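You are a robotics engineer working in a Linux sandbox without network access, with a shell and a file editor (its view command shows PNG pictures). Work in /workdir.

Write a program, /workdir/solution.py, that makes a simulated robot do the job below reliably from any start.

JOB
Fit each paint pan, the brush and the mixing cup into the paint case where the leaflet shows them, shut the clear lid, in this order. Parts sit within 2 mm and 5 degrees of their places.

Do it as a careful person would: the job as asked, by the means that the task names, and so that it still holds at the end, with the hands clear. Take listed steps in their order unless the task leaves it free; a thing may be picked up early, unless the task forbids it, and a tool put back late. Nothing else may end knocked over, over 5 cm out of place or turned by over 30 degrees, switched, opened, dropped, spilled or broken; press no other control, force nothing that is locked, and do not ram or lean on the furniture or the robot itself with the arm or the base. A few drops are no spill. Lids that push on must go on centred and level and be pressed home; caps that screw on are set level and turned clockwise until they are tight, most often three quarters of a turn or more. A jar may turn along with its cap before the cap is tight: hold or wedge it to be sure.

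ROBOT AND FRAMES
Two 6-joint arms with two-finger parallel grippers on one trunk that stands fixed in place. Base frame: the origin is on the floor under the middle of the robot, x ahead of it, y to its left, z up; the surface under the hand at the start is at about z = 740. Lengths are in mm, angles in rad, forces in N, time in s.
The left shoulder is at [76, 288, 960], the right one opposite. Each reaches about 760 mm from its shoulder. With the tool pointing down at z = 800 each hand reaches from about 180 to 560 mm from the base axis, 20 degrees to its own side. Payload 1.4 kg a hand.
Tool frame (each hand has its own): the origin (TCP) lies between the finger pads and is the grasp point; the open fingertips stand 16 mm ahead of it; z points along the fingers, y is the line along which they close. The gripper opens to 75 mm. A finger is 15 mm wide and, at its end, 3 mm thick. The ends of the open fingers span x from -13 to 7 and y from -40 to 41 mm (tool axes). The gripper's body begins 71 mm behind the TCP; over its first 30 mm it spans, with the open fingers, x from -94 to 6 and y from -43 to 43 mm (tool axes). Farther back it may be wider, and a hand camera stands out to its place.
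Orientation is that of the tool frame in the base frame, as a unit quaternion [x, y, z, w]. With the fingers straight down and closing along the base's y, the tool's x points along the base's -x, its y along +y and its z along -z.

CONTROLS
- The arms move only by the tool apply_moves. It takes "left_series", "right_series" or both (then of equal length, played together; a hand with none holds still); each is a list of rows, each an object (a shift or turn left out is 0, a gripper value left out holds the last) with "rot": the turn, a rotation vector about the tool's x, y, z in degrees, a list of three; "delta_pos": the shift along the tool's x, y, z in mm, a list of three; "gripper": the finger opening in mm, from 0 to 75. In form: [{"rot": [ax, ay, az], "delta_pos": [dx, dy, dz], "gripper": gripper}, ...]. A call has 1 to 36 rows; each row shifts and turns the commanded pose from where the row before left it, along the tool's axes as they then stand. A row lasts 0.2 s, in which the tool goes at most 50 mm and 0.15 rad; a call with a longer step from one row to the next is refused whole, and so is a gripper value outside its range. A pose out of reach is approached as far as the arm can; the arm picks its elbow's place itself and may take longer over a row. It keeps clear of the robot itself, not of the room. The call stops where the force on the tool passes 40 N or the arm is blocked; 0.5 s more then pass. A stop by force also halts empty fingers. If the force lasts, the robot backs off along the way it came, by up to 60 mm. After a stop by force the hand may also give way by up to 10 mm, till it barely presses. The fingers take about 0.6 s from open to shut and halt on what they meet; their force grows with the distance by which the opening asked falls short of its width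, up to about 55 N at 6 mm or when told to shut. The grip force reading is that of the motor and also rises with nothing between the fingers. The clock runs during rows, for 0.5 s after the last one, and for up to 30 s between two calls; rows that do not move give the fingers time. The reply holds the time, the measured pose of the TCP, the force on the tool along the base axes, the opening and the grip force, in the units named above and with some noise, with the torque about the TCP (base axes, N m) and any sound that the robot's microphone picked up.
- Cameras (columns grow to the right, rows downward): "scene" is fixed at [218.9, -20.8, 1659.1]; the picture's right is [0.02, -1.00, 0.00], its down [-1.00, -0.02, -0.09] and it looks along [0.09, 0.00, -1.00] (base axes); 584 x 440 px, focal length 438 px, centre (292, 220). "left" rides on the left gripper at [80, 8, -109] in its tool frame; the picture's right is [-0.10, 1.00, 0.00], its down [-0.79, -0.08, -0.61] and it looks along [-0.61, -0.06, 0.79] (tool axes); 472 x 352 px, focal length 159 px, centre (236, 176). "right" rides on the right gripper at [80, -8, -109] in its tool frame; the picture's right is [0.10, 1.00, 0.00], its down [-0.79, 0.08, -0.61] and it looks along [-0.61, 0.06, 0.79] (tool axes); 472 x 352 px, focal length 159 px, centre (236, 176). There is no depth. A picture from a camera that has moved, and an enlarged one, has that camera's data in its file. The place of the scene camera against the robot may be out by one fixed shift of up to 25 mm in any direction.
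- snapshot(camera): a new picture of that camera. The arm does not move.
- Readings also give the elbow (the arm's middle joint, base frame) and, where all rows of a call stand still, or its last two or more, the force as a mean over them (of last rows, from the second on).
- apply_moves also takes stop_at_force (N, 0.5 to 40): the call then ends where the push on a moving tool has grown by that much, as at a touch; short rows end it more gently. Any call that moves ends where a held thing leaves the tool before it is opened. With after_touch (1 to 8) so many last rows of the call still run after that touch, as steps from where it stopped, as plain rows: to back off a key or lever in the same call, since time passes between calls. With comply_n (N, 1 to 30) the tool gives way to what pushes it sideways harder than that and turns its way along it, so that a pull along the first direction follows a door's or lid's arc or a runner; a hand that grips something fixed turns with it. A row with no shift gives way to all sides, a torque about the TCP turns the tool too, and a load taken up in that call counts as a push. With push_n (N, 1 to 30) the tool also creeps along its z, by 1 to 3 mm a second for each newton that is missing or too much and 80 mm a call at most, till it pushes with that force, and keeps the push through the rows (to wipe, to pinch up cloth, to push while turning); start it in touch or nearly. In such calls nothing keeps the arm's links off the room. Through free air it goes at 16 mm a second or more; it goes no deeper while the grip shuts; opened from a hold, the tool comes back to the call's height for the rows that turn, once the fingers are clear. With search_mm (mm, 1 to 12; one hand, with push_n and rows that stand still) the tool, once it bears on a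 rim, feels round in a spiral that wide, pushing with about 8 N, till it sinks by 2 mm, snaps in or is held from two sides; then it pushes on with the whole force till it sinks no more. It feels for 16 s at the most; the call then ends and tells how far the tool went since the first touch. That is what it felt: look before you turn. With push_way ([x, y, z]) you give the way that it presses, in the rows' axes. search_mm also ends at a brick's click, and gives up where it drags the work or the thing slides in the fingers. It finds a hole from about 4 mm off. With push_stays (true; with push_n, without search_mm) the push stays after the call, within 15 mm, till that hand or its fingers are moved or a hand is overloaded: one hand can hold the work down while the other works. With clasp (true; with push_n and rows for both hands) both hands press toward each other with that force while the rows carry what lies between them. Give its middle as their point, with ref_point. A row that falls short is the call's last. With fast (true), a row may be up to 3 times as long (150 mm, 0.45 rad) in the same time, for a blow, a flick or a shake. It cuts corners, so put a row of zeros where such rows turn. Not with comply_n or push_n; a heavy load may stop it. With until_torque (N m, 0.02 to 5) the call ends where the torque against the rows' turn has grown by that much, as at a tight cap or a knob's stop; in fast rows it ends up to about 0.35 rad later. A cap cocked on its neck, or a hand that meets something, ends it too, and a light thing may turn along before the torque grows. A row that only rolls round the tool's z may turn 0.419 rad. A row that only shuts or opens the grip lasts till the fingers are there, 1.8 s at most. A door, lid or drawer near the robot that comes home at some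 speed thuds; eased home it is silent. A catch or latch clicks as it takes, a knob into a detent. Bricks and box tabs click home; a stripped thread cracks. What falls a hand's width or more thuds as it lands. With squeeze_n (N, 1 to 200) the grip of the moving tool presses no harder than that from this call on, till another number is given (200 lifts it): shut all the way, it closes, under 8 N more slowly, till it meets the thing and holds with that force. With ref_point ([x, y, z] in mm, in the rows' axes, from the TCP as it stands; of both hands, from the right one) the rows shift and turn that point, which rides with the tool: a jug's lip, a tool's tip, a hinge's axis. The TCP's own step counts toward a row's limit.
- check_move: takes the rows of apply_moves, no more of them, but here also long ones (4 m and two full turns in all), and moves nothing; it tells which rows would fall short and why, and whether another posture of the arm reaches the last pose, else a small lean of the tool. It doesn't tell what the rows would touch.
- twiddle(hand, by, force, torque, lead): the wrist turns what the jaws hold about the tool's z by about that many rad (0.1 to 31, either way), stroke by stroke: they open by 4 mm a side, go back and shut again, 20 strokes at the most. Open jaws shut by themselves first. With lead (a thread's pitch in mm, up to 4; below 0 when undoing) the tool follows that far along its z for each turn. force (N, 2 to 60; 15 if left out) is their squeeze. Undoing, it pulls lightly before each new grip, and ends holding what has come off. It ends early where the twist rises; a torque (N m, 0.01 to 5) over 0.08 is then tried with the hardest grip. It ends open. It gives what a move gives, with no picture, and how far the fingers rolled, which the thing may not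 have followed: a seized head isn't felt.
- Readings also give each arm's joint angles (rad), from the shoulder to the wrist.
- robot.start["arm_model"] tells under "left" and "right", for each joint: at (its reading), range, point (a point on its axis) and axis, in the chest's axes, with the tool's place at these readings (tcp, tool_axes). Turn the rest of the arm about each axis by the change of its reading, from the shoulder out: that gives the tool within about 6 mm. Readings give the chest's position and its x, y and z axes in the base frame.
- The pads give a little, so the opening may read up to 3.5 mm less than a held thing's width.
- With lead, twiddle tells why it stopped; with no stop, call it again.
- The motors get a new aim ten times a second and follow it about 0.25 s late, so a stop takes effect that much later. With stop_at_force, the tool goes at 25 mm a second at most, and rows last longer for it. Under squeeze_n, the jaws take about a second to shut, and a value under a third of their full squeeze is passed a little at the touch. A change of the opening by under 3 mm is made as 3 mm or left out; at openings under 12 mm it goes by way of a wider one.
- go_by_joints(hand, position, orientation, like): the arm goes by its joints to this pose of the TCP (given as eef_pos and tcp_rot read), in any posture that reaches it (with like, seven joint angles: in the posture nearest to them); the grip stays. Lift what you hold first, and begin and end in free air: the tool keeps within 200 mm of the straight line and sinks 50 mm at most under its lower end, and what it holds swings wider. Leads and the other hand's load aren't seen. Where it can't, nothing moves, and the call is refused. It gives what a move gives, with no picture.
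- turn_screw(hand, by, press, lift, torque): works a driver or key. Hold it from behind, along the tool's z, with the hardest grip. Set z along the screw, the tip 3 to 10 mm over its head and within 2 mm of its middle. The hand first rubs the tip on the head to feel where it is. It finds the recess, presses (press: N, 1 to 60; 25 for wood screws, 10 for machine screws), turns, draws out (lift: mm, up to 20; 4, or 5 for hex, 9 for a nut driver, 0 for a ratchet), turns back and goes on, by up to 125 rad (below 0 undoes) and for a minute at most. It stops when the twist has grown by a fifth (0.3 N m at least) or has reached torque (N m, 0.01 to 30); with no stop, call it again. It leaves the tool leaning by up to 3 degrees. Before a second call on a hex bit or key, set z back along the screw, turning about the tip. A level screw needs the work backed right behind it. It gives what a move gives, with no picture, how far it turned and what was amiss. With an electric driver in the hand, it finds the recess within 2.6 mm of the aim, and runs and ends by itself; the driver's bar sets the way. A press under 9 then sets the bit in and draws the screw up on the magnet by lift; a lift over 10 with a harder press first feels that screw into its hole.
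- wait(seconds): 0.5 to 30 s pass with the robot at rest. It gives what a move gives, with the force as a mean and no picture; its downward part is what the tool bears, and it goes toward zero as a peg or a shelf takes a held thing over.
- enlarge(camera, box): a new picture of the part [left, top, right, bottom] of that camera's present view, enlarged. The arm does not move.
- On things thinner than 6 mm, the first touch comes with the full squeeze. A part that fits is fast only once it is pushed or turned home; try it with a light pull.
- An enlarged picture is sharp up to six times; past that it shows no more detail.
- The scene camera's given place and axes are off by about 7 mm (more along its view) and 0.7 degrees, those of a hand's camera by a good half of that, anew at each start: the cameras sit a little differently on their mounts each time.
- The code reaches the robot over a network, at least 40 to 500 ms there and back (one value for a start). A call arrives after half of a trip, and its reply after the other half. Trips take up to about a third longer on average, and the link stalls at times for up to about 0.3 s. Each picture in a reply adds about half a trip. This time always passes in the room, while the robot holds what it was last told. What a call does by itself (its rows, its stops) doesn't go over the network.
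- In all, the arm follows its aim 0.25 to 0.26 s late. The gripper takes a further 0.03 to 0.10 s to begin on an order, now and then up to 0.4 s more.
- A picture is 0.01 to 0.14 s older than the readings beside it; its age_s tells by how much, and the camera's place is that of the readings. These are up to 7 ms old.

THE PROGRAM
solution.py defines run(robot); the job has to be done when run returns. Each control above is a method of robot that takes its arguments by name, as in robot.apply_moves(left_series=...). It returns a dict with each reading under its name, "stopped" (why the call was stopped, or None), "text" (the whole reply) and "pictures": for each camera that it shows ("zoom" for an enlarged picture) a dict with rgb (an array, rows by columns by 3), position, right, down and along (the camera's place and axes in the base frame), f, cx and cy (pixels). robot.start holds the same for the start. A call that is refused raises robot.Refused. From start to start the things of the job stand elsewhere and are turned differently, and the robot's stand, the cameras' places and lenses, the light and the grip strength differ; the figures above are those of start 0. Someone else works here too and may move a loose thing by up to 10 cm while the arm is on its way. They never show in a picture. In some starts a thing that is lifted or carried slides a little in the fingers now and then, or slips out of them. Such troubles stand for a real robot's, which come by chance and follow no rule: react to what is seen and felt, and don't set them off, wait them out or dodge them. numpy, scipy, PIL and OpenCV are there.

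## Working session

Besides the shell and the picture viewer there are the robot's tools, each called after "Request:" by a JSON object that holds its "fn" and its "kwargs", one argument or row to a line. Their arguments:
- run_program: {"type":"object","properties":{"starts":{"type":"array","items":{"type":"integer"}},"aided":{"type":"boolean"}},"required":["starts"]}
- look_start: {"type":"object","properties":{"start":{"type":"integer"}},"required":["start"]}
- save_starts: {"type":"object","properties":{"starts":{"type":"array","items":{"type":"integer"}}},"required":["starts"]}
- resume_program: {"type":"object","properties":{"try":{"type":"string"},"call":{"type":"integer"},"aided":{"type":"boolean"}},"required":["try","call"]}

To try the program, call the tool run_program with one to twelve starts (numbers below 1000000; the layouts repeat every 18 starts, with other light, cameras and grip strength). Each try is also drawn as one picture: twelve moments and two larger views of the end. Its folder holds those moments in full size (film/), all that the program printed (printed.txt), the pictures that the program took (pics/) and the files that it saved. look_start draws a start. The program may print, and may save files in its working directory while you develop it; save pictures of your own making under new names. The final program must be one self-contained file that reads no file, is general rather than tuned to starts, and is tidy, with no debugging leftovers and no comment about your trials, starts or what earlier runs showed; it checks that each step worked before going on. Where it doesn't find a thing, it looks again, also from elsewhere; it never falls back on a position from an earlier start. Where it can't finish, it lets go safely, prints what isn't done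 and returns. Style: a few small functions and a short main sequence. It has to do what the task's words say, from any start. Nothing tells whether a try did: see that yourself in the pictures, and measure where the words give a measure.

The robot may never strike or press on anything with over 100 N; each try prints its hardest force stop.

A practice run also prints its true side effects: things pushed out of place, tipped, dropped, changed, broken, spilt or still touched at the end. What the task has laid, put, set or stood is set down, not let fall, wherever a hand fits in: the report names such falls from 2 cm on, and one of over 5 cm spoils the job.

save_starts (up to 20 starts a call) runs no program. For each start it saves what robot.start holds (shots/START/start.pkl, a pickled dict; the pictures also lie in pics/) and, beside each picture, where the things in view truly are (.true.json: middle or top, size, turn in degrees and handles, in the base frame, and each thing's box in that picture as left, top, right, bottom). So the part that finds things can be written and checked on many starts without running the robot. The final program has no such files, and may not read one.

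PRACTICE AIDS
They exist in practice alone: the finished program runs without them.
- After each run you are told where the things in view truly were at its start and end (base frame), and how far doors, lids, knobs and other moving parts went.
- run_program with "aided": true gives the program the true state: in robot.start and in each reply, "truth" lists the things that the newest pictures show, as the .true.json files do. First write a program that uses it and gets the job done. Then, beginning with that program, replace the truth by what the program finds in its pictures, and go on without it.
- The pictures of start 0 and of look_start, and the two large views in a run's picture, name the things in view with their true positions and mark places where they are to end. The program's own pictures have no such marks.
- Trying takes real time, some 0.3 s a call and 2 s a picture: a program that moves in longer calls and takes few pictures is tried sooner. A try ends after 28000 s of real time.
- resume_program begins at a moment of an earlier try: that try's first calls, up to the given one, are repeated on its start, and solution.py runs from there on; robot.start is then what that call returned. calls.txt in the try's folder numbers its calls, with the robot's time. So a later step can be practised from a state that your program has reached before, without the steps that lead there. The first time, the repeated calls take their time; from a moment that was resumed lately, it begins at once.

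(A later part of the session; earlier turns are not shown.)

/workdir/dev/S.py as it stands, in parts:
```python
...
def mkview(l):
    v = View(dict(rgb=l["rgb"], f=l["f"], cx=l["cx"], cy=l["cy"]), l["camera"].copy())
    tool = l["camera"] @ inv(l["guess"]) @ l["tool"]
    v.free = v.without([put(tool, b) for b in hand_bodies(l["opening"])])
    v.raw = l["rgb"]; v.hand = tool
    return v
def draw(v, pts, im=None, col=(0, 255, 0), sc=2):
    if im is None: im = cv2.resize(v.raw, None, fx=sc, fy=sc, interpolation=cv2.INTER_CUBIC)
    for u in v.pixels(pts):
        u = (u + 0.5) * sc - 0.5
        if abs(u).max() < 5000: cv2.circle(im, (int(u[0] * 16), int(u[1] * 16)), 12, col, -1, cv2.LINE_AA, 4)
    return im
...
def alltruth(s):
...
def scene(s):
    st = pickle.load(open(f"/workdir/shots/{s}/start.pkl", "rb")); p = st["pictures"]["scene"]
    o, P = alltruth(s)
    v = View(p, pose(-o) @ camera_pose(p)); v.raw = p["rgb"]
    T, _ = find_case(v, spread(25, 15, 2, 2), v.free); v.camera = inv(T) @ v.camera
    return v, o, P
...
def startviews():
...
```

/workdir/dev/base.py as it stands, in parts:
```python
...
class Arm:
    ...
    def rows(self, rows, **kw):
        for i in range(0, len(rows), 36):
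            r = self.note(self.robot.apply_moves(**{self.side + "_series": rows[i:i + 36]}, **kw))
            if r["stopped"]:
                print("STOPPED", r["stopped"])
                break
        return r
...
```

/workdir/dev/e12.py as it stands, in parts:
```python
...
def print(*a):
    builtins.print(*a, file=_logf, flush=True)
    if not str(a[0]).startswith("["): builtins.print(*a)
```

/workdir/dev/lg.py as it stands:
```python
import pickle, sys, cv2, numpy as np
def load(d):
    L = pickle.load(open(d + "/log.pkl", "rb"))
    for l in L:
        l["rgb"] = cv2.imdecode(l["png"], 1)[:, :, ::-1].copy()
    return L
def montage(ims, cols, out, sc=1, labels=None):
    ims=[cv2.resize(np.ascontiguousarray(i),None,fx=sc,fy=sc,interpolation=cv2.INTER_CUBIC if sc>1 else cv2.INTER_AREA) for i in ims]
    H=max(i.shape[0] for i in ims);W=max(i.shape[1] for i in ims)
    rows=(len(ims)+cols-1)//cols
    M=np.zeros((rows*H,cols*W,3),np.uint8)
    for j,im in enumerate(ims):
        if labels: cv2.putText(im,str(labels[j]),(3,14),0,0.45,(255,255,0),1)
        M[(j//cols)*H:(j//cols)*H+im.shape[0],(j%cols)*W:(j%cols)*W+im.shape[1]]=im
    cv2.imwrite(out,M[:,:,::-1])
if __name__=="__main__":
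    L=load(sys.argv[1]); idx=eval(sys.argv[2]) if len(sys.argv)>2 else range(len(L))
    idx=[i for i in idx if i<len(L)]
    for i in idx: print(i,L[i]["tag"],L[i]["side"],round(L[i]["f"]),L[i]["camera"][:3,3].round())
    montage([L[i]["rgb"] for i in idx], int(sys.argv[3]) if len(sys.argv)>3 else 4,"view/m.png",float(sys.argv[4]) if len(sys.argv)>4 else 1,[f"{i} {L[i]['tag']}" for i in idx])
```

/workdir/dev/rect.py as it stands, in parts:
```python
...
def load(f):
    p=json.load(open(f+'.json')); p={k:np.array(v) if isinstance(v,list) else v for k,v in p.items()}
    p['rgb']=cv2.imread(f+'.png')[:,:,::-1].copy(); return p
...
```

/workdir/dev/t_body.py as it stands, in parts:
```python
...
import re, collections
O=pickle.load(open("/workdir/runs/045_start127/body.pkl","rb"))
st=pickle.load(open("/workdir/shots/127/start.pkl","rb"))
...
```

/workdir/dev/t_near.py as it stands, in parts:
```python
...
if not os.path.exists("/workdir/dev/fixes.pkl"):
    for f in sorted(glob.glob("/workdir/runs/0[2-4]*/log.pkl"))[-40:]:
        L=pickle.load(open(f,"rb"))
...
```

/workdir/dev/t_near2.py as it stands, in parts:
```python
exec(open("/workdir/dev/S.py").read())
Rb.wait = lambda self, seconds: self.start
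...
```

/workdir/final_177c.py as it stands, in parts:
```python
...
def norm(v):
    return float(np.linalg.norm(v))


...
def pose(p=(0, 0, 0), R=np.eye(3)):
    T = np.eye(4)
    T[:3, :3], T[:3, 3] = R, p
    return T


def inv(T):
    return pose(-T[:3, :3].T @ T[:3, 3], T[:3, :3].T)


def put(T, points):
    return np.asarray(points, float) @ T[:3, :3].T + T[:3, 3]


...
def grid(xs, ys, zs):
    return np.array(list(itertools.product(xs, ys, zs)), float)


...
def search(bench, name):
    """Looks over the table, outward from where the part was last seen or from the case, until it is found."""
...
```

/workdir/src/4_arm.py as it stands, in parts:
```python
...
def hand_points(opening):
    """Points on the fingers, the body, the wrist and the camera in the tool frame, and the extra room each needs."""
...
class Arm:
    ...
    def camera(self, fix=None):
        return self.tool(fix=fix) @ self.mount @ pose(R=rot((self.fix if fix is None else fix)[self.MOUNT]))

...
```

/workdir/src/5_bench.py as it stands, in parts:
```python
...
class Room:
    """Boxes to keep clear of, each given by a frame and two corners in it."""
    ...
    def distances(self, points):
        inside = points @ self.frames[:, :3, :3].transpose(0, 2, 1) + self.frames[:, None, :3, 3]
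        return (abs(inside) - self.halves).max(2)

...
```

View /workdir/shots/127/pics/000_scene.png

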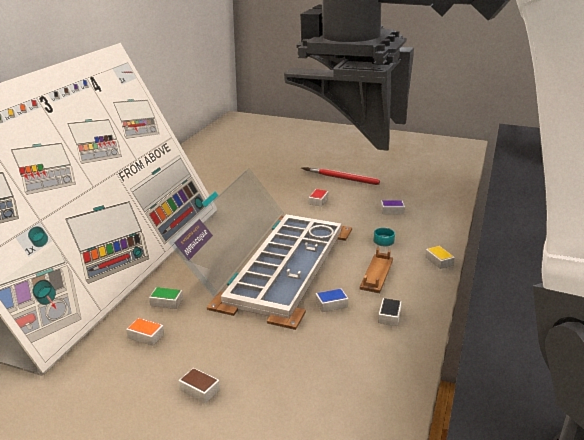

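```bash
cd /workdir && cat > dev/t_body4.py <<'E'
exec(open("/workdir/dev/S.py").read())
import re, collections
O=pickle.load(open("/workdir/runs/045_start127/body.pkl","rb"))
room=Room([(np.eye(4),(-300,-430,812),(163,430,908))])
pts,extra=hand_points(76); rows=[]
cam=(pts[:,2]<-100)&(pts[:,0]>9)
for side,A,t in O:
    m=re.search(r"short: row 6 \(row 6: the arm would meet the robot's body; short by ([\d.]+) mm and ([\d.]+) rad",t)
    if m:
        T=pose([-230+float(m[1]),0,0])@A
        d=room.distances(put(T,pts))[0]-extra
        rows.append((d[cam].min(),d[~cam].min(),float(m[2]),side,T))
print(collections.Counter(r[2] for r in rows))
for r in sorted(rows,key=lambda r:r[0]):
    if r[0]<-25 or (r[1]>20 and r[0]<0):
        T=r[4]; s=8 if r[3]=="left" else -8
        print(np.round(r[:3],1),r[3],"cam centre",put(T,[80,s,-109]).round(),"dir(-x in tool)",(-T[0,:3]).round(2))
E
python dev/t_body4.py
```

```text
Counter({0.0: 375})
[-52.5  -7.5   0. ] right cam centre [ 125. -230.  864.] dir(-x in tool) [ 0.9   0.44 -0.07]
[-52.4 -13.4   0. ] right cam centre [105. -56. 876.] dir(-x in tool) [ 0.76 -0.49 -0.43]
[-52.3  16.2   0. ] left cam centre [124. 226. 870.] dir(-x in tool) [ 0.93  0.22 -0.29]
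[-52.2  -6.4   0. ] right cam centre [105. -27. 866.] dir(-x in tool) [ 0.96 -0.26 -0.06]
[-52.2  -6.1   0. ] left cam centre [122. -50. 864.] dir(-x in tool) [ 0.88  0.46 -0.08]
[-52.1 -14.    0. ] right cam centre [ 92. -15. 875.] dir(-x in tool) [ 0.83  0.29 -0.48]
[-52.  -12.6   0. ] left cam centre [122. -15. 867.] dir(-x in tool) [ 0.8   0.53 -0.27]
[-51.8  -7.9   0. ] left cam centre [115. -16. 863.] dir(-x in tool) [ 0.9   0.42 -0.08]
[-51.6 -11.5   0. ] left cam centre [123. -85. 872.] dir(-x in tool) [ 0.81  0.54 -0.24]
[-48.8 -15.2   0. ] right cam centre [ 131. -236.  872.] dir(-x in tool) [ 0.67  0.62 -0.4 ]
[-45.9  24.3   0. ] left cam centre [124. 237. 882.] dir(-x in tool) [ 0.89 -0.05 -0.45]
[-45.5  -5.6   0. ] right cam centre [119. -83. 872.] dir(-x in tool) [ 0.91 -0.42  0.01]
[-43.1  -2.8   0. ] left cam centre [118. 174. 874.] dir(-x in tool) [ 0.95 -0.3   0.04]
[-42.8  -2.6   0. ] right cam centre [ 112. -163.  875.] dir(-x in tool) [ 0.96 -0.29  0.05]
[-42.2 -10.2   0. ] left cam centre [102. -50. 880.] dir(-x in tool) [ 0.94  0.28 -0.2 ]
[-41.3  -0.9   0. ] left cam centre [103. 411. 876.] dir(-x in tool) [ 0.99 -0.09  0.07]
[-39.7  -2.2   0. ] right cam centre [ 144. -164.  877.] dir(-x in tool) [0.84 0.54 0.06]
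[-36.2  20.5   0. ] left cam centre [128. 326. 890.] dir(-x in tool) [ 0.91 -0.17 -0.38]
[-35.2  -4.2   0. ] right cam centre [ 156. -263.  879.] dir(-x in tool) [ 0.68 -0.73  0.07]
[-34.    0.7   0. ] left cam centre [179.  38. 860.] dir(-x in tool) [ 0.57 -0.79 -0.24]
[-33.1  -3.3   0. ] right cam centre [163.  21. 880.] dir(-x in tool) [ 0.63 -0.78  0.08]
[-31.6  -0.5   0. ] left cam centre [135. 167. 888.] dir(-x in tool) [0.88 0.41 0.23]
[-31.6  -6.1   0. ] right cam centre [183.  -9. 855.] dir(-x in tool) [ 0.48  0.85 -0.22]
[-31.3  -6.4   0. ] right cam centre [  90. -390.  894.] dir(-x in tool) [ 0.93  0.15 -0.35]
[-30.7 -11.1   0. ] left cam centre [ 90. 434. 886.] dir(-x in tool) [ 0.88 -0.25 -0.4 ]
[-30.2   1.5   0. ] left cam centre [132.  28. 889.] dir(-x in tool) [0.91 0.31 0.27]
[-29.9 -10.4   0. ] left cam centre [ 93. 397. 895.] dir(-x in tool) [ 0.91 -0.26 -0.33]
[-29.9  -1.1   0. ] right cam centre [ 147. -290.  885.] dir(-x in tool) [ 0.79 -0.59  0.17]
[-29.3   1.1   0. ] right cam centre [ 137. -173.  890.] dir(-x in tool) [ 0.88 -0.38  0.28]
[-29.1  18.3   0. ] left cam centre [178. 216. 859.] dir(-x in tool) [ 0.73 -0.67 -0.1 ]
[-29.   10.8   0. ] left cam centre [180. 266. 857.] dir(-x in tool) [ 0.67 -0.73 -0.11]
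[-28.6  -1.9   0. ] left cam centre [175. 382. 884.] dir(-x in tool) [ 0.66 -0.74  0.12]
[-28.4  25.9   0. ] right cam centre [ 189. -249.  845.] dir(-x in tool) [ 0.64  0.67 -0.37]
[-28.2  -1.6   0. ] left cam centre [184. 345. 845.] dir(-x in tool) [ 0.53 -0.84 -0.15]
[-28.2  53.7   0. ] right cam centre [179. -41. 856.] dir(-x in tool) [ 0.91  0.38 -0.15]
[-27.4  24.2   0. ] right cam centre [ 190. -138.  837.] dir(-x in tool) [ 0.61  0.69 -0.4 ]
[-27.   -7.1   0. ] right cam centre [ 155. -267.  892.] dir(-x in tool) [ 0.64 -0.77 -0.05]
[-26.5 -10.4   0. ] right cam centre [187.  80. 821.] dir(-x in tool) [ 0.41  0.89 -0.22]
[-26.3 -12.9   0. ] left cam centre [126. 204. 898.] dir(-x in tool) [ 0.77 -0.58 -0.26]
[-25.7  44.    0. ] left cam centre [ 191. -143.  847.] dir(-x in tool) [ 0.67 -0.42 -0.61]
[-25.7   1.3   0. ] left cam centre [149. 328. 889.] dir(-x in tool) [ 0.85 -0.45  0.26]
[-25.4  46.5   0. ] left cam centre [191. 185. 845.] dir(-x in tool) [ 0.74 -0.52 -0.42]
[-24.9  65.4   0. ] right cam centre [173.  10. 860.] dir(-x in tool) [ 0.99 -0.06 -0.12]
[-24.5  58.2   0. ] left cam centre [183. 283. 855.] dir(-x in tool) [ 0.91 -0.37 -0.16]
[-24.4  33.1   0. ] left cam centre [190. -61. 842.] dir(-x in tool) [ 0.73 -0.64 -0.23]
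[-23.4  65.4   0. ] right cam centre [ 178. -320.  857.] dir(-x in tool) [ 0.95 -0.28 -0.15]
[-22.2  67.7   0. ] right cam centre [ 187. -207.  857.] dir(-x in tool) [ 0.89  0.22 -0.39]
[-21.6  54.3   0. ] left cam centre [192. 427. 840.] dir(-x in tool) [ 0.81 -0.28 -0.51]
[-20.8  47.3   0. ] right cam centre [ 191. -128.  841.] dir(-x in tool) [ 0.7   0.16 -0.7 ]
[-20.4  63.6   0. ] right cam centre [186. -63. 851.] dir(-x in tool) [ 0.95  0.25 -0.21]
[-19.3  43.5   0. ] right cam centre [190. -82. 827.] dir(-x in tool) [ 0.78 -0.17 -0.6 ]
[-18.9  40.7   0. ] right cam centre [191. 107. 825.] dir(-x in tool) [ 0.76 -0.21 -0.61]
[-18.6  54.6   0. ] right cam centre [190. 114. 841.] dir(-x in tool) [ 0.77 -0.44 -0.47]
[-18.5  55.    0. ] left cam centre [189. -75. 839.] dir(-x in tool) [ 0.83  0.17 -0.53]
[-18.1  34.5   0. ] left cam centre [189.  73. 817.] dir(-x in tool) [ 0.85  0.2  -0.49]
[-18.1  56.2   0. ] right cam centre [ 191. -103.  841.] dir(-x in tool) [ 0.91  0.3  -0.3 ]
[-17.4  49.8   0. ] right cam centre [189.  41. 854.] dir(-x in tool) [ 0.74 -0.57 -0.36]
[-17.3  64.5   0. ] right cam centre [ 191. -114.  849.] dir(-x in tool) [ 0.84 -0.33 -0.44]
[-17.   41.5   0. ] right cam centre [ 176. -438.  851.] dir(-x in tool) [ 0.8   0.44 -0.41]
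[-16.9  43.6   0. ] right cam centre [191. 160. 827.] dir(-x in tool) [ 0.79 -0.07 -0.61]
[-16.7  28.5   0. ] right cam centre [190. 120. 811.] dir(-x in tool) [ 0.83 -0.18 -0.53]
[-16.6  65.2   0. ] left cam centre [191.  91. 849.] dir(-x in tool) [ 0.93 -0.28 -0.23]
[-16.5  23.3   0. ] left cam centre [ 190. -109.  807.] dir(-x in tool) [ 0.65 -0.61 -0.44]
[-16.4  39.1   0. ] left cam centre [192.  98. 819.] dir(-x in tool) [ 0.83  0.33 -0.45]
[-16.1  46.2   0. ] right cam centre [191. 113. 828.] dir(-x in tool) [ 0.77 -0.53 -0.35]
[-16.1  48.1   0. ] right cam centre [ 191. -178.  832.] dir(-x in tool) [ 0.81 -0.06 -0.58]
[-15.8  33.3   0. ] right cam centre [190.  23. 816.] dir(-x in tool) [ 0.87 -0.04 -0.5 ]
[-15.2  34.8   0. ] right cam centre [ 192. -163.  814.] dir(-x in tool) [ 0.67 -0.62 -0.41]
[-15.1  55.3   0. ] right cam centre [ 189. -100.  837.] dir(-x in tool) [ 0.93 -0.13 -0.34]
[-14.3  61.8   0. ] left cam centre [189. 109. 843.] dir(-x in tool) [ 0.93  0.22 -0.29]
[-14.   47.9   0. ] right cam centre [ 189. -333.  846.] dir(-x in tool) [ 0.77 -0.6  -0.21]
[-14.   48.9   0. ] left cam centre [192. 129. 832.] dir(-x in tool) [ 0.8   0.49 -0.33]
[-13.9  43.4   0. ] left cam centre [189. -62. 844.] dir(-x in tool) [ 0.73  0.64 -0.22]
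[-12.7  28.3   0. ] right cam centre [192. -58. 808.] dir(-x in tool) [ 0.8  -0.25 -0.54]
[-12.5  61.1   0. ] left cam centre [190. 206. 843.] dir(-x in tool) [ 0.95 -0.05 -0.29]
[-10.6  28.    0. ] left cam centre [192.  42. 806.] dir(-x in tool) [ 0.62  0.65 -0.43]
[-8.6 25.3  0. ] left cam centre [ 190. -128.  805.] dir(-x in tool) [ 0.72  0.47 -0.51]
[-6.1 23.3  0. ] left cam centre [ 191. -114.  802.] dir(-x in tool) [ 0.73  0.42 -0.54]
```

```bash
cd /workdir && cat > dev/t_stand.py <<'E'
exec(open("/workdir/dev/S.py").read())
ims=[]
for s in range(18):
    p=pickle.load(open(f"/workdir/shots/{s}/start.pkl","rb"))["pictures"]["scene"]; print(s,p["position"],np.round(p["along"],2))
for s in (0,127,2,3,4,5):
    v,o,P=scene(s)
    im=None
    for z,c in ((835,(0,255,0)),(908,(255,0,0)),(812,(0,0,255)),(740,(255,255,0))):
        pts=np.r_[grid([163],range(-430,431,10),[z]),grid(range(0,163,10),[-430,430],[z])]-o
        im=draw(v,pts,im,c)
    ims.append(im)
montage(ims,2,"/workdir/view/m.png",0.75)
E
python dev/t_stand.py
```

```text
0 [ 218.9  -20.8 1659.1] [ 0.09  0.   -1.  ]
1 [ 158.1  642.6 1211.3] [ 0.32 -0.83 -0.47]
2 [  13.4 1155.8 1485.3] [ 0.22 -0.8  -0.56]
3 [ 184.6  629.8 1450.6] [ 0.34 -0.63 -0.7 ]
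4 [ 203.7  746.3 1285.6] [ 0.24 -0.8  -0.54]
5 [ 198.8  691.8 1289.3] [ 0.28 -0.76 -0.59]
6 [ 117.6 1027.3 1489. ] [ 0.23 -0.8  -0.55]
7 [ 253.6  758.3 1397.2] [ 0.13 -0.69 -0.71]
8 [ -61.2  823.  1130.8] [ 0.53 -0.77 -0.35]
9 [  63.6  298.1 2058.9] [ 0.24 -0.14 -0.96]
10 [ 278.1  807.2 1308. ] [ 0.12 -0.8  -0.59]
11 [  29.   697.5 1227.1] [ 0.4  -0.78 -0.49]
12 [ 206.4  867.1 1311.9] [ 0.15 -0.82 -0.55]
13 [ 165.   -96.3 1728.5] [ 0.18  0.17 -0.97]
14 [ 127.   192.3 1742.2] [ 0.12 -0.1  -0.99]
15 [ 151.7  214.7 1686.9] [ 0.2  -0.22 -0.95]
16 [ 134.8  779.3 1309.3] [ 0.37 -0.78 -0.51]
17 [  92.1  978.7 1596.6] [ 0.35 -0.72 -0.6 ]Traceback (most recent call last):
  File "/workdir/dev/t_stand.py", line 6, in <module>
    v,o,P=scene(s)
          ~~~~~^^^
  File "<string>", line 42, in scene
TypeError: cannot unpack non-iterable NoneType object
```

View /workdir/view/m.png

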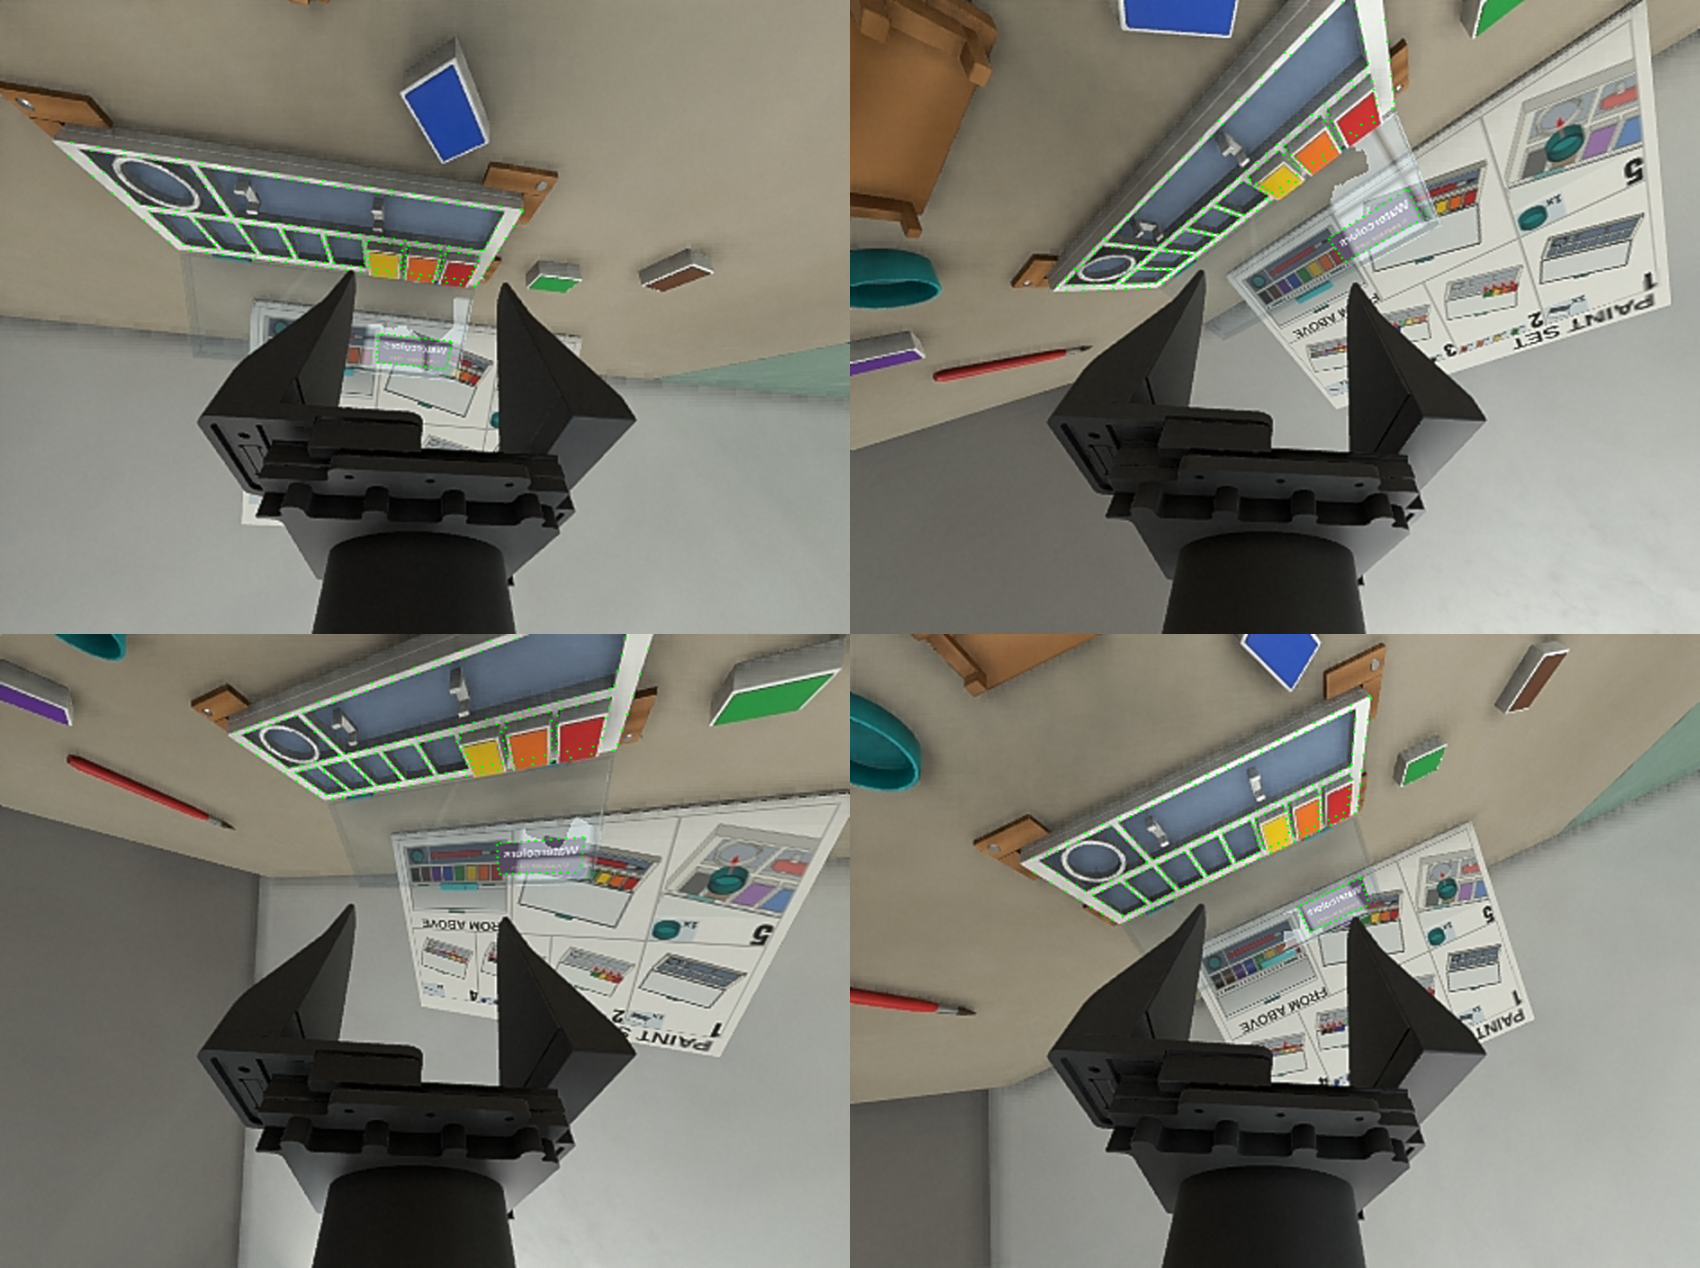

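```bash
cd /workdir && cat > dev/t_stand.py <<'E'
exec(open("/workdir/dev/S.py").read())
ims=[]
for s,cam,v,o,P in startviews():
    if cam=="scene" and s in (0,1,2,17):
        im=None
        for z,c in ((835,(0,255,0)),(908,(255,0,0)),(740,(255,255,0))):
            pts=np.r_[grid([163],range(-430,431,10),[z]),grid(range(0,163,10),[-430,430],[z])]-o
            im=draw(v,pts,im,c)
        ims.append(im)
montage(ims,2,"/workdir/view/m.png",0.75)
E
python dev/t_stand.py
```

```text
(no output)
```

View /workdir/view/m.png

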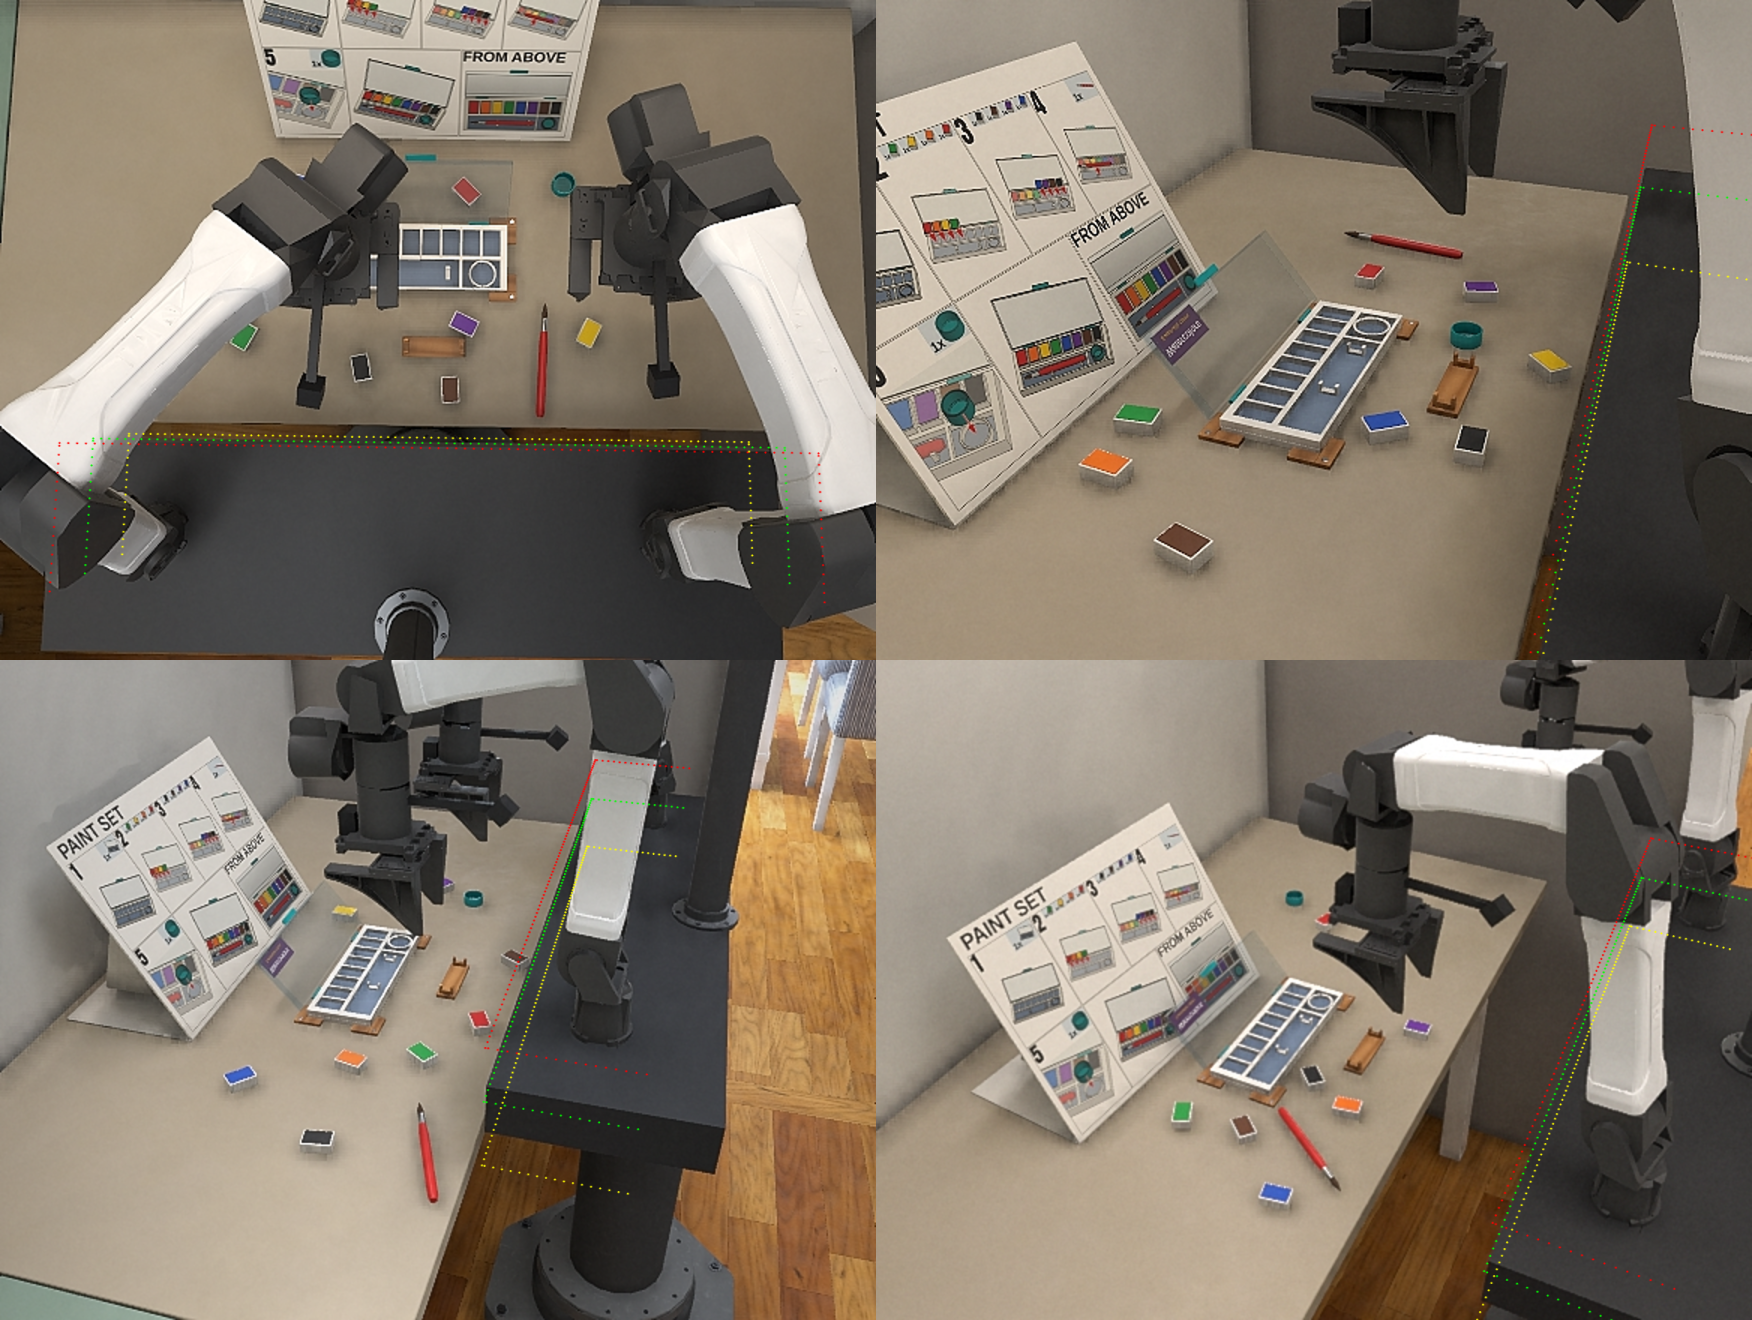

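```bash
cd /workdir && cat > dev/t_body5.py <<'E'
exec(open("/workdir/dev/S.py").read())
import re, collections
from scipy.optimize import least_squares
O=pickle.load(open("/workdir/runs/045_start127/body.pkl","rb"))
pts,extra=hand_points(76); rows=[]; freeT=[]
cam=(pts[:,2]<-100)&(pts[:,0]>9)
for side,A,t in O:
    m=re.search(r"short: row 6 \(row 6: the arm would meet the robot's body; short by ([\d.]+) mm and ([\d.]+) rad",t)
    if m: rows.append((side,pose([-230+float(m[1]),0,0])@A))
    else: freeT.append((side,pose([-230,0,0])@A))
def dist(P,x0,z0,z1,y1=450):
    d=np.stack([P[...,0]-x0,abs(P[...,1])-y1,np.maximum(P[...,2]-z1,z0-P[...,2])],-1)
    return np.linalg.norm(np.maximum(d,0),axis=-1)+np.minimum(d.max(-1),0)
# free-space carving in the tool frame: for each tool point the least distance to the slab over all stops
import itertools
Ts=np.array([T for s,T in rows+freeT])
for z0,z1 in ((790,838),):
    for y in (0,25,45,60):
        xs=np.arange(-130,121,10); zs=np.arange(-170,41,10)
        G=grid(xs,[y],zs)
        D=np.min([dist(put(T,G*[1,s,1]),163,z0,z1) for T in Ts for s in (1,-1)],0).reshape(len(xs),len(zs)).T
        print("y",y); print("     "+"".join(f"{x:4d}" for x in xs))
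        for z,r in zip(zs,D): print(f"{z:5d}"+"".join(f"{v:4.0f}" if v>0 else "   ." for v in r))
T=pose([223.5,-134.7,779.1],Rotation.from_quat([0.866,0.353,-0.32,0.148]).as_matrix())
E=put(inv(T),grid([163],range(-200,-40,15),[838])); print(E.round())
E
python dev/t_body5.py
```

```text
y 0
     -130-120-110-100 -90 -80 -70 -60 -50 -40 -30 -20 -10   0  10  20  30  40  50  60  70  80  90 100 110 120
 -170   .   .   .   3   9  15  22  30  38  46  55  61  55  47  39  32  24  17  10   5   .   .   .   .   .   .
 -160   .   .   .   .   1   9  17  26  35  43  51  55  50  42  34  26  18  10   3   1   .   .   .   .   .   .
 -150   .   .   .   .   2  10  17  25  33  40  45  49  45  37  29  21  14   6   1   .   2   .   .   .   .   .
 -140   .   .   .   0   6  12  18  25  32  39  41  45  42  35  27  20  13   9   5   1   .   2   .   .   .   .
 -130   .   .   .   .   .   8  17  26  33  36  38  43  41  33  27  21  17  13   9   5   1   .   2   .   .   .
 -120   .   .   .   .   1   9  17  26  36  36  39  43  40  34  29  25  21  17  13   9   5   1   6   3   .   .
 -110   .   .   .   .   5  14  22  29  36  38  41  45  42  37  33  29  25  21  17  13   9   8   9   5   .   .
 -100   .   .   .   0   9  18  27  35  37  40  44  43  35  29  26  23  21  20  19  17  14  14   5   .   .   .
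  -90   .   .   .   4  13  22  31  37  39  43  47  38  29  21  16  13  11  10   9   8   7   7   3   .   .   .
  -80   .   1   .   8  17  26  35  38  42  46  45  35  25  16   7   4   2   0   .   .   .   .   .   .   .   .
  -70   2  10   7  12  21  30  39  41  45  50  44  34  24  14   4   .   .   .   .   .   .   .   .   .   .   .
  -60  11  16  17  20  26  34  43  46  50  53  43  33  23  13   3   .   .   .   .   .   .   .   .   .   .   .
  -50   3   8  14  21  28  34  40  42  46  51  42  32  22  12   2   .   .   .   .   .   .   .   .   .   .   .
  -40   .   1   7  13  20  26  30  33  38  44  41  31  21  11   1   .   .   .   .   .   .   .   .   .   .   .
  -30   .   .   .   6  12  18  20  24  31  38  40  30  20  10   0   .   .   .   .   .   .   .   .   .   .   .
  -20   .   .   .   .   4  10  11  18  26  29  34  31  21  12   3   .   .   .   .   .   .   .   .   .   .   .
  -10   .   .   .   .   .   .   6  14  18  22  28  29  19  10   0   .   .   .   .   .   .   .   .   .   .   .
    0   .   .   .   .   .   .   .   6   9  16  24  27  17   7   .   .   .   .   .   .   .   .   .   .   .   .
   10   .   .   .   .   .   .   .   .   4  10  16  22  19  11   3   .   .   .   .   .   .   .   .   .   .   .
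   20   .   .   .   .   .   .   .   .   .   2   8  15  18   9   .   .   .   .   .   .   .   .   .   .   .   .
   30   .   .   .   .   .   .   .   .   .   .   1   7  11   5   .   .   .   .   .   .   .   .   .   .   .   .
   40   .   .   .   .   .   .   .   .   .   .   .   .   2   3   1   .   .   .   .   .   .   .   .   .   .   .
y 25
     -130-120-110-100 -90 -80 -70 -60 -50 -40 -30 -20 -10   0  10  20  30  40  50  60  70  80  90 100 110 120
 -170   .   .   .   3   9  15  21  27  33  40  47  51  52  45  38  31  24  17  10   3   .   .   .   .   .   .
 -160   .   .   .   .   1   7  13  19  26  33  38  43  45  38  31  24  17  10   3   .   .   .   .   .   .   .
 -150   .   .   .   .   .   .   5  12  19  27  30  35  38  31  24  17  10   3   .   .   .   .   .   .   .   .
 -140   .   .   .   .   .   .   2   8  16  18  22  29  32  24  17  10   3   .   .   .   .   .   .   .   .   .
 -130   .   .   .   .   .   .   2   8  14  12  17  25  27  19  11   3   .   .   .   .   .   .   .   .   .   .
 -120   .   .   .   .   .   .   6  11  11  12  17  24  23  15   9   4   0   .   .   .   .   .   .   .   .   .
 -110   .   .   .   .   .   3   9  12  11  16  21  26  22  16  12   8   4   0   .   .   .   .   .   .   .   .
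 -100   .   .   .   .   1   7  12  11  14  20  25  30  24  20  16  12   8   4   0   .   1   .   .   .   .   .
  -90   .   .   .   .   4  10  11  13  18  23  28  32  27  19  14  12  11   8   4   6   1   .   .   .   .   .
  -80   .   .   .   3   9  13  13  17  22  27  32  32  23  13   5   3   1   0   .   .   .   .   .   .   .   .
  -70   .   1   7   8  16  18  20  22  26  31  36  31  21  12   2   .   .   .   .   .   .   .   .   .   .   .
  -60   .   5  12  16  21  26  27  29  31  35  40  30  20  10   1   .   .   .   .   .   .   .   .   .   .   .
  -50   .   .   7  12  20  27  32  35  37  40  39  29  19   9   .   .   .   .   .   .   .   .   .   .   .   .
  -40   .   .   0  10  16  19  25  28  31  36  38  28  18   8   .   .   .   .   .   .   .   .   .   .   .   .
  -30   .   .   .   6   6  13  19  19  22  29  32  27  17   7   .   .   .   .   .   .   .   .   .   .   .   .
  -20   .   .   .   .   1  10   9   9  16  21  23  28  19  10   2   .   .   .   .   .   .   .   .   .   .   .
  -10   .   .   .   .   .   .   .   4  13  12  16  23  18   9   .   .   .   .   .   .   .   .   .   .   .   .
    0   .   .   .   .   .   .   .   3   4   4  11  19  16   6   .   .   .   .   .   .   .   .   .   .   .   .
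   10   .   .   .   .   .   .   .   .   .   .   8  15  18  10   1   .   .   .   .   .   .   .   .   .   .   .
   20   .   .   .   .   .   .   .   .   .   .   4  11  17   7   .   .   .   .   .   .   .   .   .   .   .   .
   30   .   .   .   .   .   .   .   .   .   .   .   6  10   4   .   .   .   .   .   .   .   .   .   .   .   .
   40   .   .   .   .   .   .   .   .   .   .   .   .   1   2   .   .   .   .   .   .   .   .   .   .   .   .
y 45
     -130-120-110-100 -90 -80 -70 -60 -50 -40 -30 -20 -10   0  10  20  30  40  50  60  70  80  90 100 110 120
 -170   .   .   .   .   4  10  17  23  29  35  42  48  52  45  38  31  24  17  10   3   .   .   .   .   .   .
 -160   .   .   .   .   1   4   9  16  22  28  34  41  45  38  31  24  17  10   3   .   .   .   .   .   .   .
 -150   .   .   .   .   .   .   5  10  15  21  27  33  38  31  24  17  10   3   .   .   .   .   .   .   .   .
 -140   .   .   .   .   .   .   .   2   9  13  19  25  31  24  17  10   3   .   .   .   .   .   .   .   .   .
 -130   .   .   .   .   .   .   .   .   1   5  11  17  24  17  10   3   .   .   .   .   .   .   .   .   .   .
 -120   .   .   .   .   .   .   .   .   .   .   3  11  17   9   2   .   .   .   .   .   .   .   .   .   .   .
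 -110   .   .   .   .   .   .   .   .   .   0   5  11  10   2   .   .   .   .   .   .   .   .   .   .   .   .
 -100   .   .   .   .   .   .   .   .   .   4   9  14   8   3   .   .   .   .   .   .   .   .   .   .   .   .
  -90   .   .   .   .   .   .   .   .   3   8  13  16  11   7   3   .   .   .   .   .   .   .   .   .   .   .
  -80   .   .   .   .   3   0   2   1   7  12  17  19  15  11   3   2   .   .   .   .   .   .   .   .   .   .
  -70   .   .   .   4   6   9   7   9  10  15  20  20  19   9   .   .   .   .   .   .   .   .   .   .   .   .
  -60   .   .   0   8  13  16  15  16  17  19  20  20  18   8   .   .   .   .   .   .   .   .   .   .   .   .
  -50   .   .   .   5  13  17  17  16  18  20  20  20  17   7   .   .   .   .   .   .   .   .   .   .   .   .
  -40   .   .   .   1   8  13  16  16  18  19  20  18  16   6   .   .   .   .   .   .   .   .   .   .   .   .
  -30   .   .   .   .   2   4  11  13  14  15  17  17  15   5   .   .   .   .   .   .   .   .   .   .   .   .
  -20   .   .   .   .   .   0   4   7   9  12  15  15  13   8   .   .   .   .   .   .   .   .   .   .   .   .
  -10   .   .   .   .   .   .   .   .   4   6   7   9  10   6   .   .   .   .   .   .   .   .   .   .   .   .
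    0   .   .   .   .   .   .   .   .   .   .   2   6   9   2   .   .   .   .   .   .   .   .   .   .   .   .
   10   .   .   .   .   .   .   .   .   .   .   .   4   7   4   .   .   .   .   .   .   .   .   .   .   .   .
   20   .   .   .   .   .   .   .   .   .   .   .   2   5   1   .   .   .   .   .   .   .   .   .   .   .   .
   30   .   .   .   .   .   .   .   .   .   .   .   .   3   .   .   .   .   .   .   .   .   .   .   .   .   .
   40   .   .   .   .   .   .   .   .   .   .   .   .   0   2   .   .   .   .   .   .   .   .   .   .   .   .
y 60
     -130-120-110-100 -90 -80 -70 -60 -50 -40 -30 -20 -10   0  10  20  30  40  50  60  70  80  90 100 110 120
 -170   .   .   .   .   4  10  16  22  29  35  41  47  52  45  38  31  24  17  10   3   .   .   .   .   .   .
 -160   .   .   .   .   .   2   8  15  21  27  33  39  45  38  31  24  17  10   3   .   .   .   .   .   .   .
 -150   .   .   .   .   .   .   1   7  13  19  25  31  37  31  24  17  10   3   .   .   .   .   .   .   .   .
 -140   .   .   .   .   .   .   .   .   5  11  17  23  29  24  17  10   3   .   .   .   .   .   .   .   .   .
 -130   .   .   .   .   .   .   .   .   .   3   9  15  21  17  10   3   .   .   .   .   .   .   .   .   .   .
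 -120   .   .   .   .   .   .   .   .   .   .   1   7  14   9   2   .   .   .   .   .   .   .   .   .   .   .
 -110   .   .   .   .   .   .   .   .   .   .   .   1   7   2   .   .   .   .   .   .   .   .   .   .   .   .
 -100   .   .   .   .   .   .   .   .   .   .   .   3   2   .   .   .   .   .   .   .   .   .   .   .   .   .
  -90   .   .   .   .   .   .   .   .   .   .   1   4   .   .   .   .   .   .   .   .   .   .   .   .   .   .
  -80   .   .   .   .   .   .   .   .   .   0   5   5   3   .   .   .   .   .   .   .   .   .   .   .   .   .
  -70   .   .   .   .   .   1   1   .   1   4   5   5   5   3   .   .   .   .   .   .   .   .   .   .   .   .
  -60   .   .   .   .   4   5   2   3   4   5   5   5   5   3   .   .   .   .   .   .   .   .   .   .   .   .
  -50   .   .   .   .   4   2   3   1   3   5   5   5   5   3   .   .   .   .   .   .   .   .   .   .   .   .
  -40   .   .   .   .   1   3   4   1   3   5   5   4   5   0   .   .   .   .   .   .   .   .   .   .   .   .
  -30   .   .   .   .   .   .   .   1   2   2   4   2   1   .   .   .   .   .   .   .   .   .   .   .   .   .
  -20   .   .   .   .   .   .   .   .   .   .   1   1   .   .   .   .   .   .   .   .   .   .   .   .   .   .
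  -10   .   .   .   .   .   .   .   .   .   .   .   .   .   .   .   .   .   .   .   .   .   .   .   .   .   .
    0   .   .   .   .   .   .   .   .   .   .   .   .   .   .   .   .   .   .   .   .   .   .   .   .   .   .
   10   .   .   .   .   .   .   .   .   .   .   .   .   .   .   .   .   .   .   .   .   .   .   .   .   .   .
   20   .   .   .   .   .   .   .   .   .   .   .   .   .   .   .   .   .   .   .   .   .   .   .   .   .   .
   30   .   .   .   .   .   .   .   .   .   .   .   .   .   .   .   .   .   .   .   .   .   .   .   .   .   .
   40   .   .   .   .   .   .   .   .   .   .   .   .   .   2   .   .   .   .   .   .   .   .   .   .   .   .
[[-106.    5.   15.]
 [ -98.   -5.    7.]
 [ -90.  -16.    0.]
 [ -82.  -27.   -7.]
 [ -75.  -37.  -14.]
 [ -67.  -48.  -22.]
 [ -59.  -58.  -29.]
 [ -51.  -69.  -36.]
 [ -44.  -80.  -43.]
 [ -36.  -90.  -51.]
 [ -28. -101.  -58.]]
```

```bash
cd /workdir && cat dev/lg.py | head -30; cat > dev/t_stand2.py <<'E'
exec(open("/workdir/dev/S.py").read())
c=[]
for f in sorted(glob.glob("/workdir/runs/0[2-4]*/log.pkl"))[-40:]:
    s=int(f.split("start")[1].split("/")[0]); o=alltruth(s%18)[0]
    if o[0]>420: continue
    L=pickle.load(open(f,"rb")); best=[]
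    for i,l in enumerate(L):
        if l["f"]<200 and not np.allclose(l["camera"],l["guess"]):
            P=put(inv(l["camera"]),grid([163],range(-430,431,20),[790,838])-o)
            uv=l["f"]*P[:,:2]/np.maximum(P[:,2:],1)
            n=((abs(uv[:,0])<230)&(uv[:,1]>-170)&((uv[:,1]<0)|(abs(uv[:,0])>130)&(uv[:,1]<170))&(P[:,2]>10)).sum()
            best.append((n,i,s,o,l))
    if best: c.append(max(best,key=lambda b:b[0]))
c.sort(key=lambda b:-b[0]); ims=[]
for n,i,s,o,l in c[:6]:
    l["rgb"]=cv2.imdecode(l["png"],1)[:,:,::-1].copy(); v=mkview(l); im=None; print(n,i,s,(v.camera[:3,3]+o).round())
    for z,col in ((838,(0,255,0)),(790,(255,0,0))):
        pts=grid([163],range(-450,451,10),[z])-o
        im=draw(v,pts[put(inv(v.camera),pts)[:,2]>10],im,col)
    ims.append((255*(im/255.)**0.6).astype("u1"))
montage(ims,2,"/workdir/view/m.png",0.9)
E
python dev/t_stand2.py
```

```text
import pickle, sys, cv2, numpy as np
def load(d):
    L = pickle.load(open(d + "/log.pkl", "rb"))
    for l in L:
        l["rgb"] = cv2.imdecode(l["png"], 1)[:, :, ::-1].copy()
    return L
def montage(ims, cols, out, sc=1, labels=None):
    ims=[cv2.resize(np.ascontiguousarray(i),None,fx=sc,fy=sc,interpolation=cv2.INTER_CUBIC if sc>1 else cv2.INTER_AREA) for i in ims]
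    H=max(i.shape[0] for i in ims);W=max(i.shape[1] for i in ims)
    rows=(len(ims)+cols-1)//cols
    M=np.zeros((rows*H,cols*W,3),np.uint8)
    for j,im in enumerate(ims):
        if labels: cv2.putText(im,str(labels[j]),(3,14),0,0.45,(255,255,0),1)
        M[(j//cols)*H:(j//cols)*H+im.shape[0],(j%cols)*W:(j%cols)*W+im.shape[1]]=im
    cv2.imwrite(out,M[:,:,::-1])
if __name__=="__main__":
    L=load(sys.argv[1]); idx=eval(sys.argv[2]) if len(sys.argv)>2 else range(len(L))
    idx=[i for i in idx if i<len(L)]
    for i in idx: print(i,L[i]["tag"],L[i]["side"],round(L[i]["f"]),L[i]["camera"][:3,3].round())
    montage([L[i]["rgb"] for i in idx], int(sys.argv[3]) if len(sys.argv)>3 else 4,"view/m.png",float(sys.argv[4]) if len(sys.argv)>4 else 1,[f"{i} {L[i]['tag']}" for i in idx])
48 16 73 [ 195. -155.  991.]
38 4 50 [357. 188. 927.]
38 173 83 [342. -73. 958.]
38 3 85 [375.  94. 983.]
37 16 72 [ 267. -158.  964.]
34 17 36 [ 258. -190.  984.]
```

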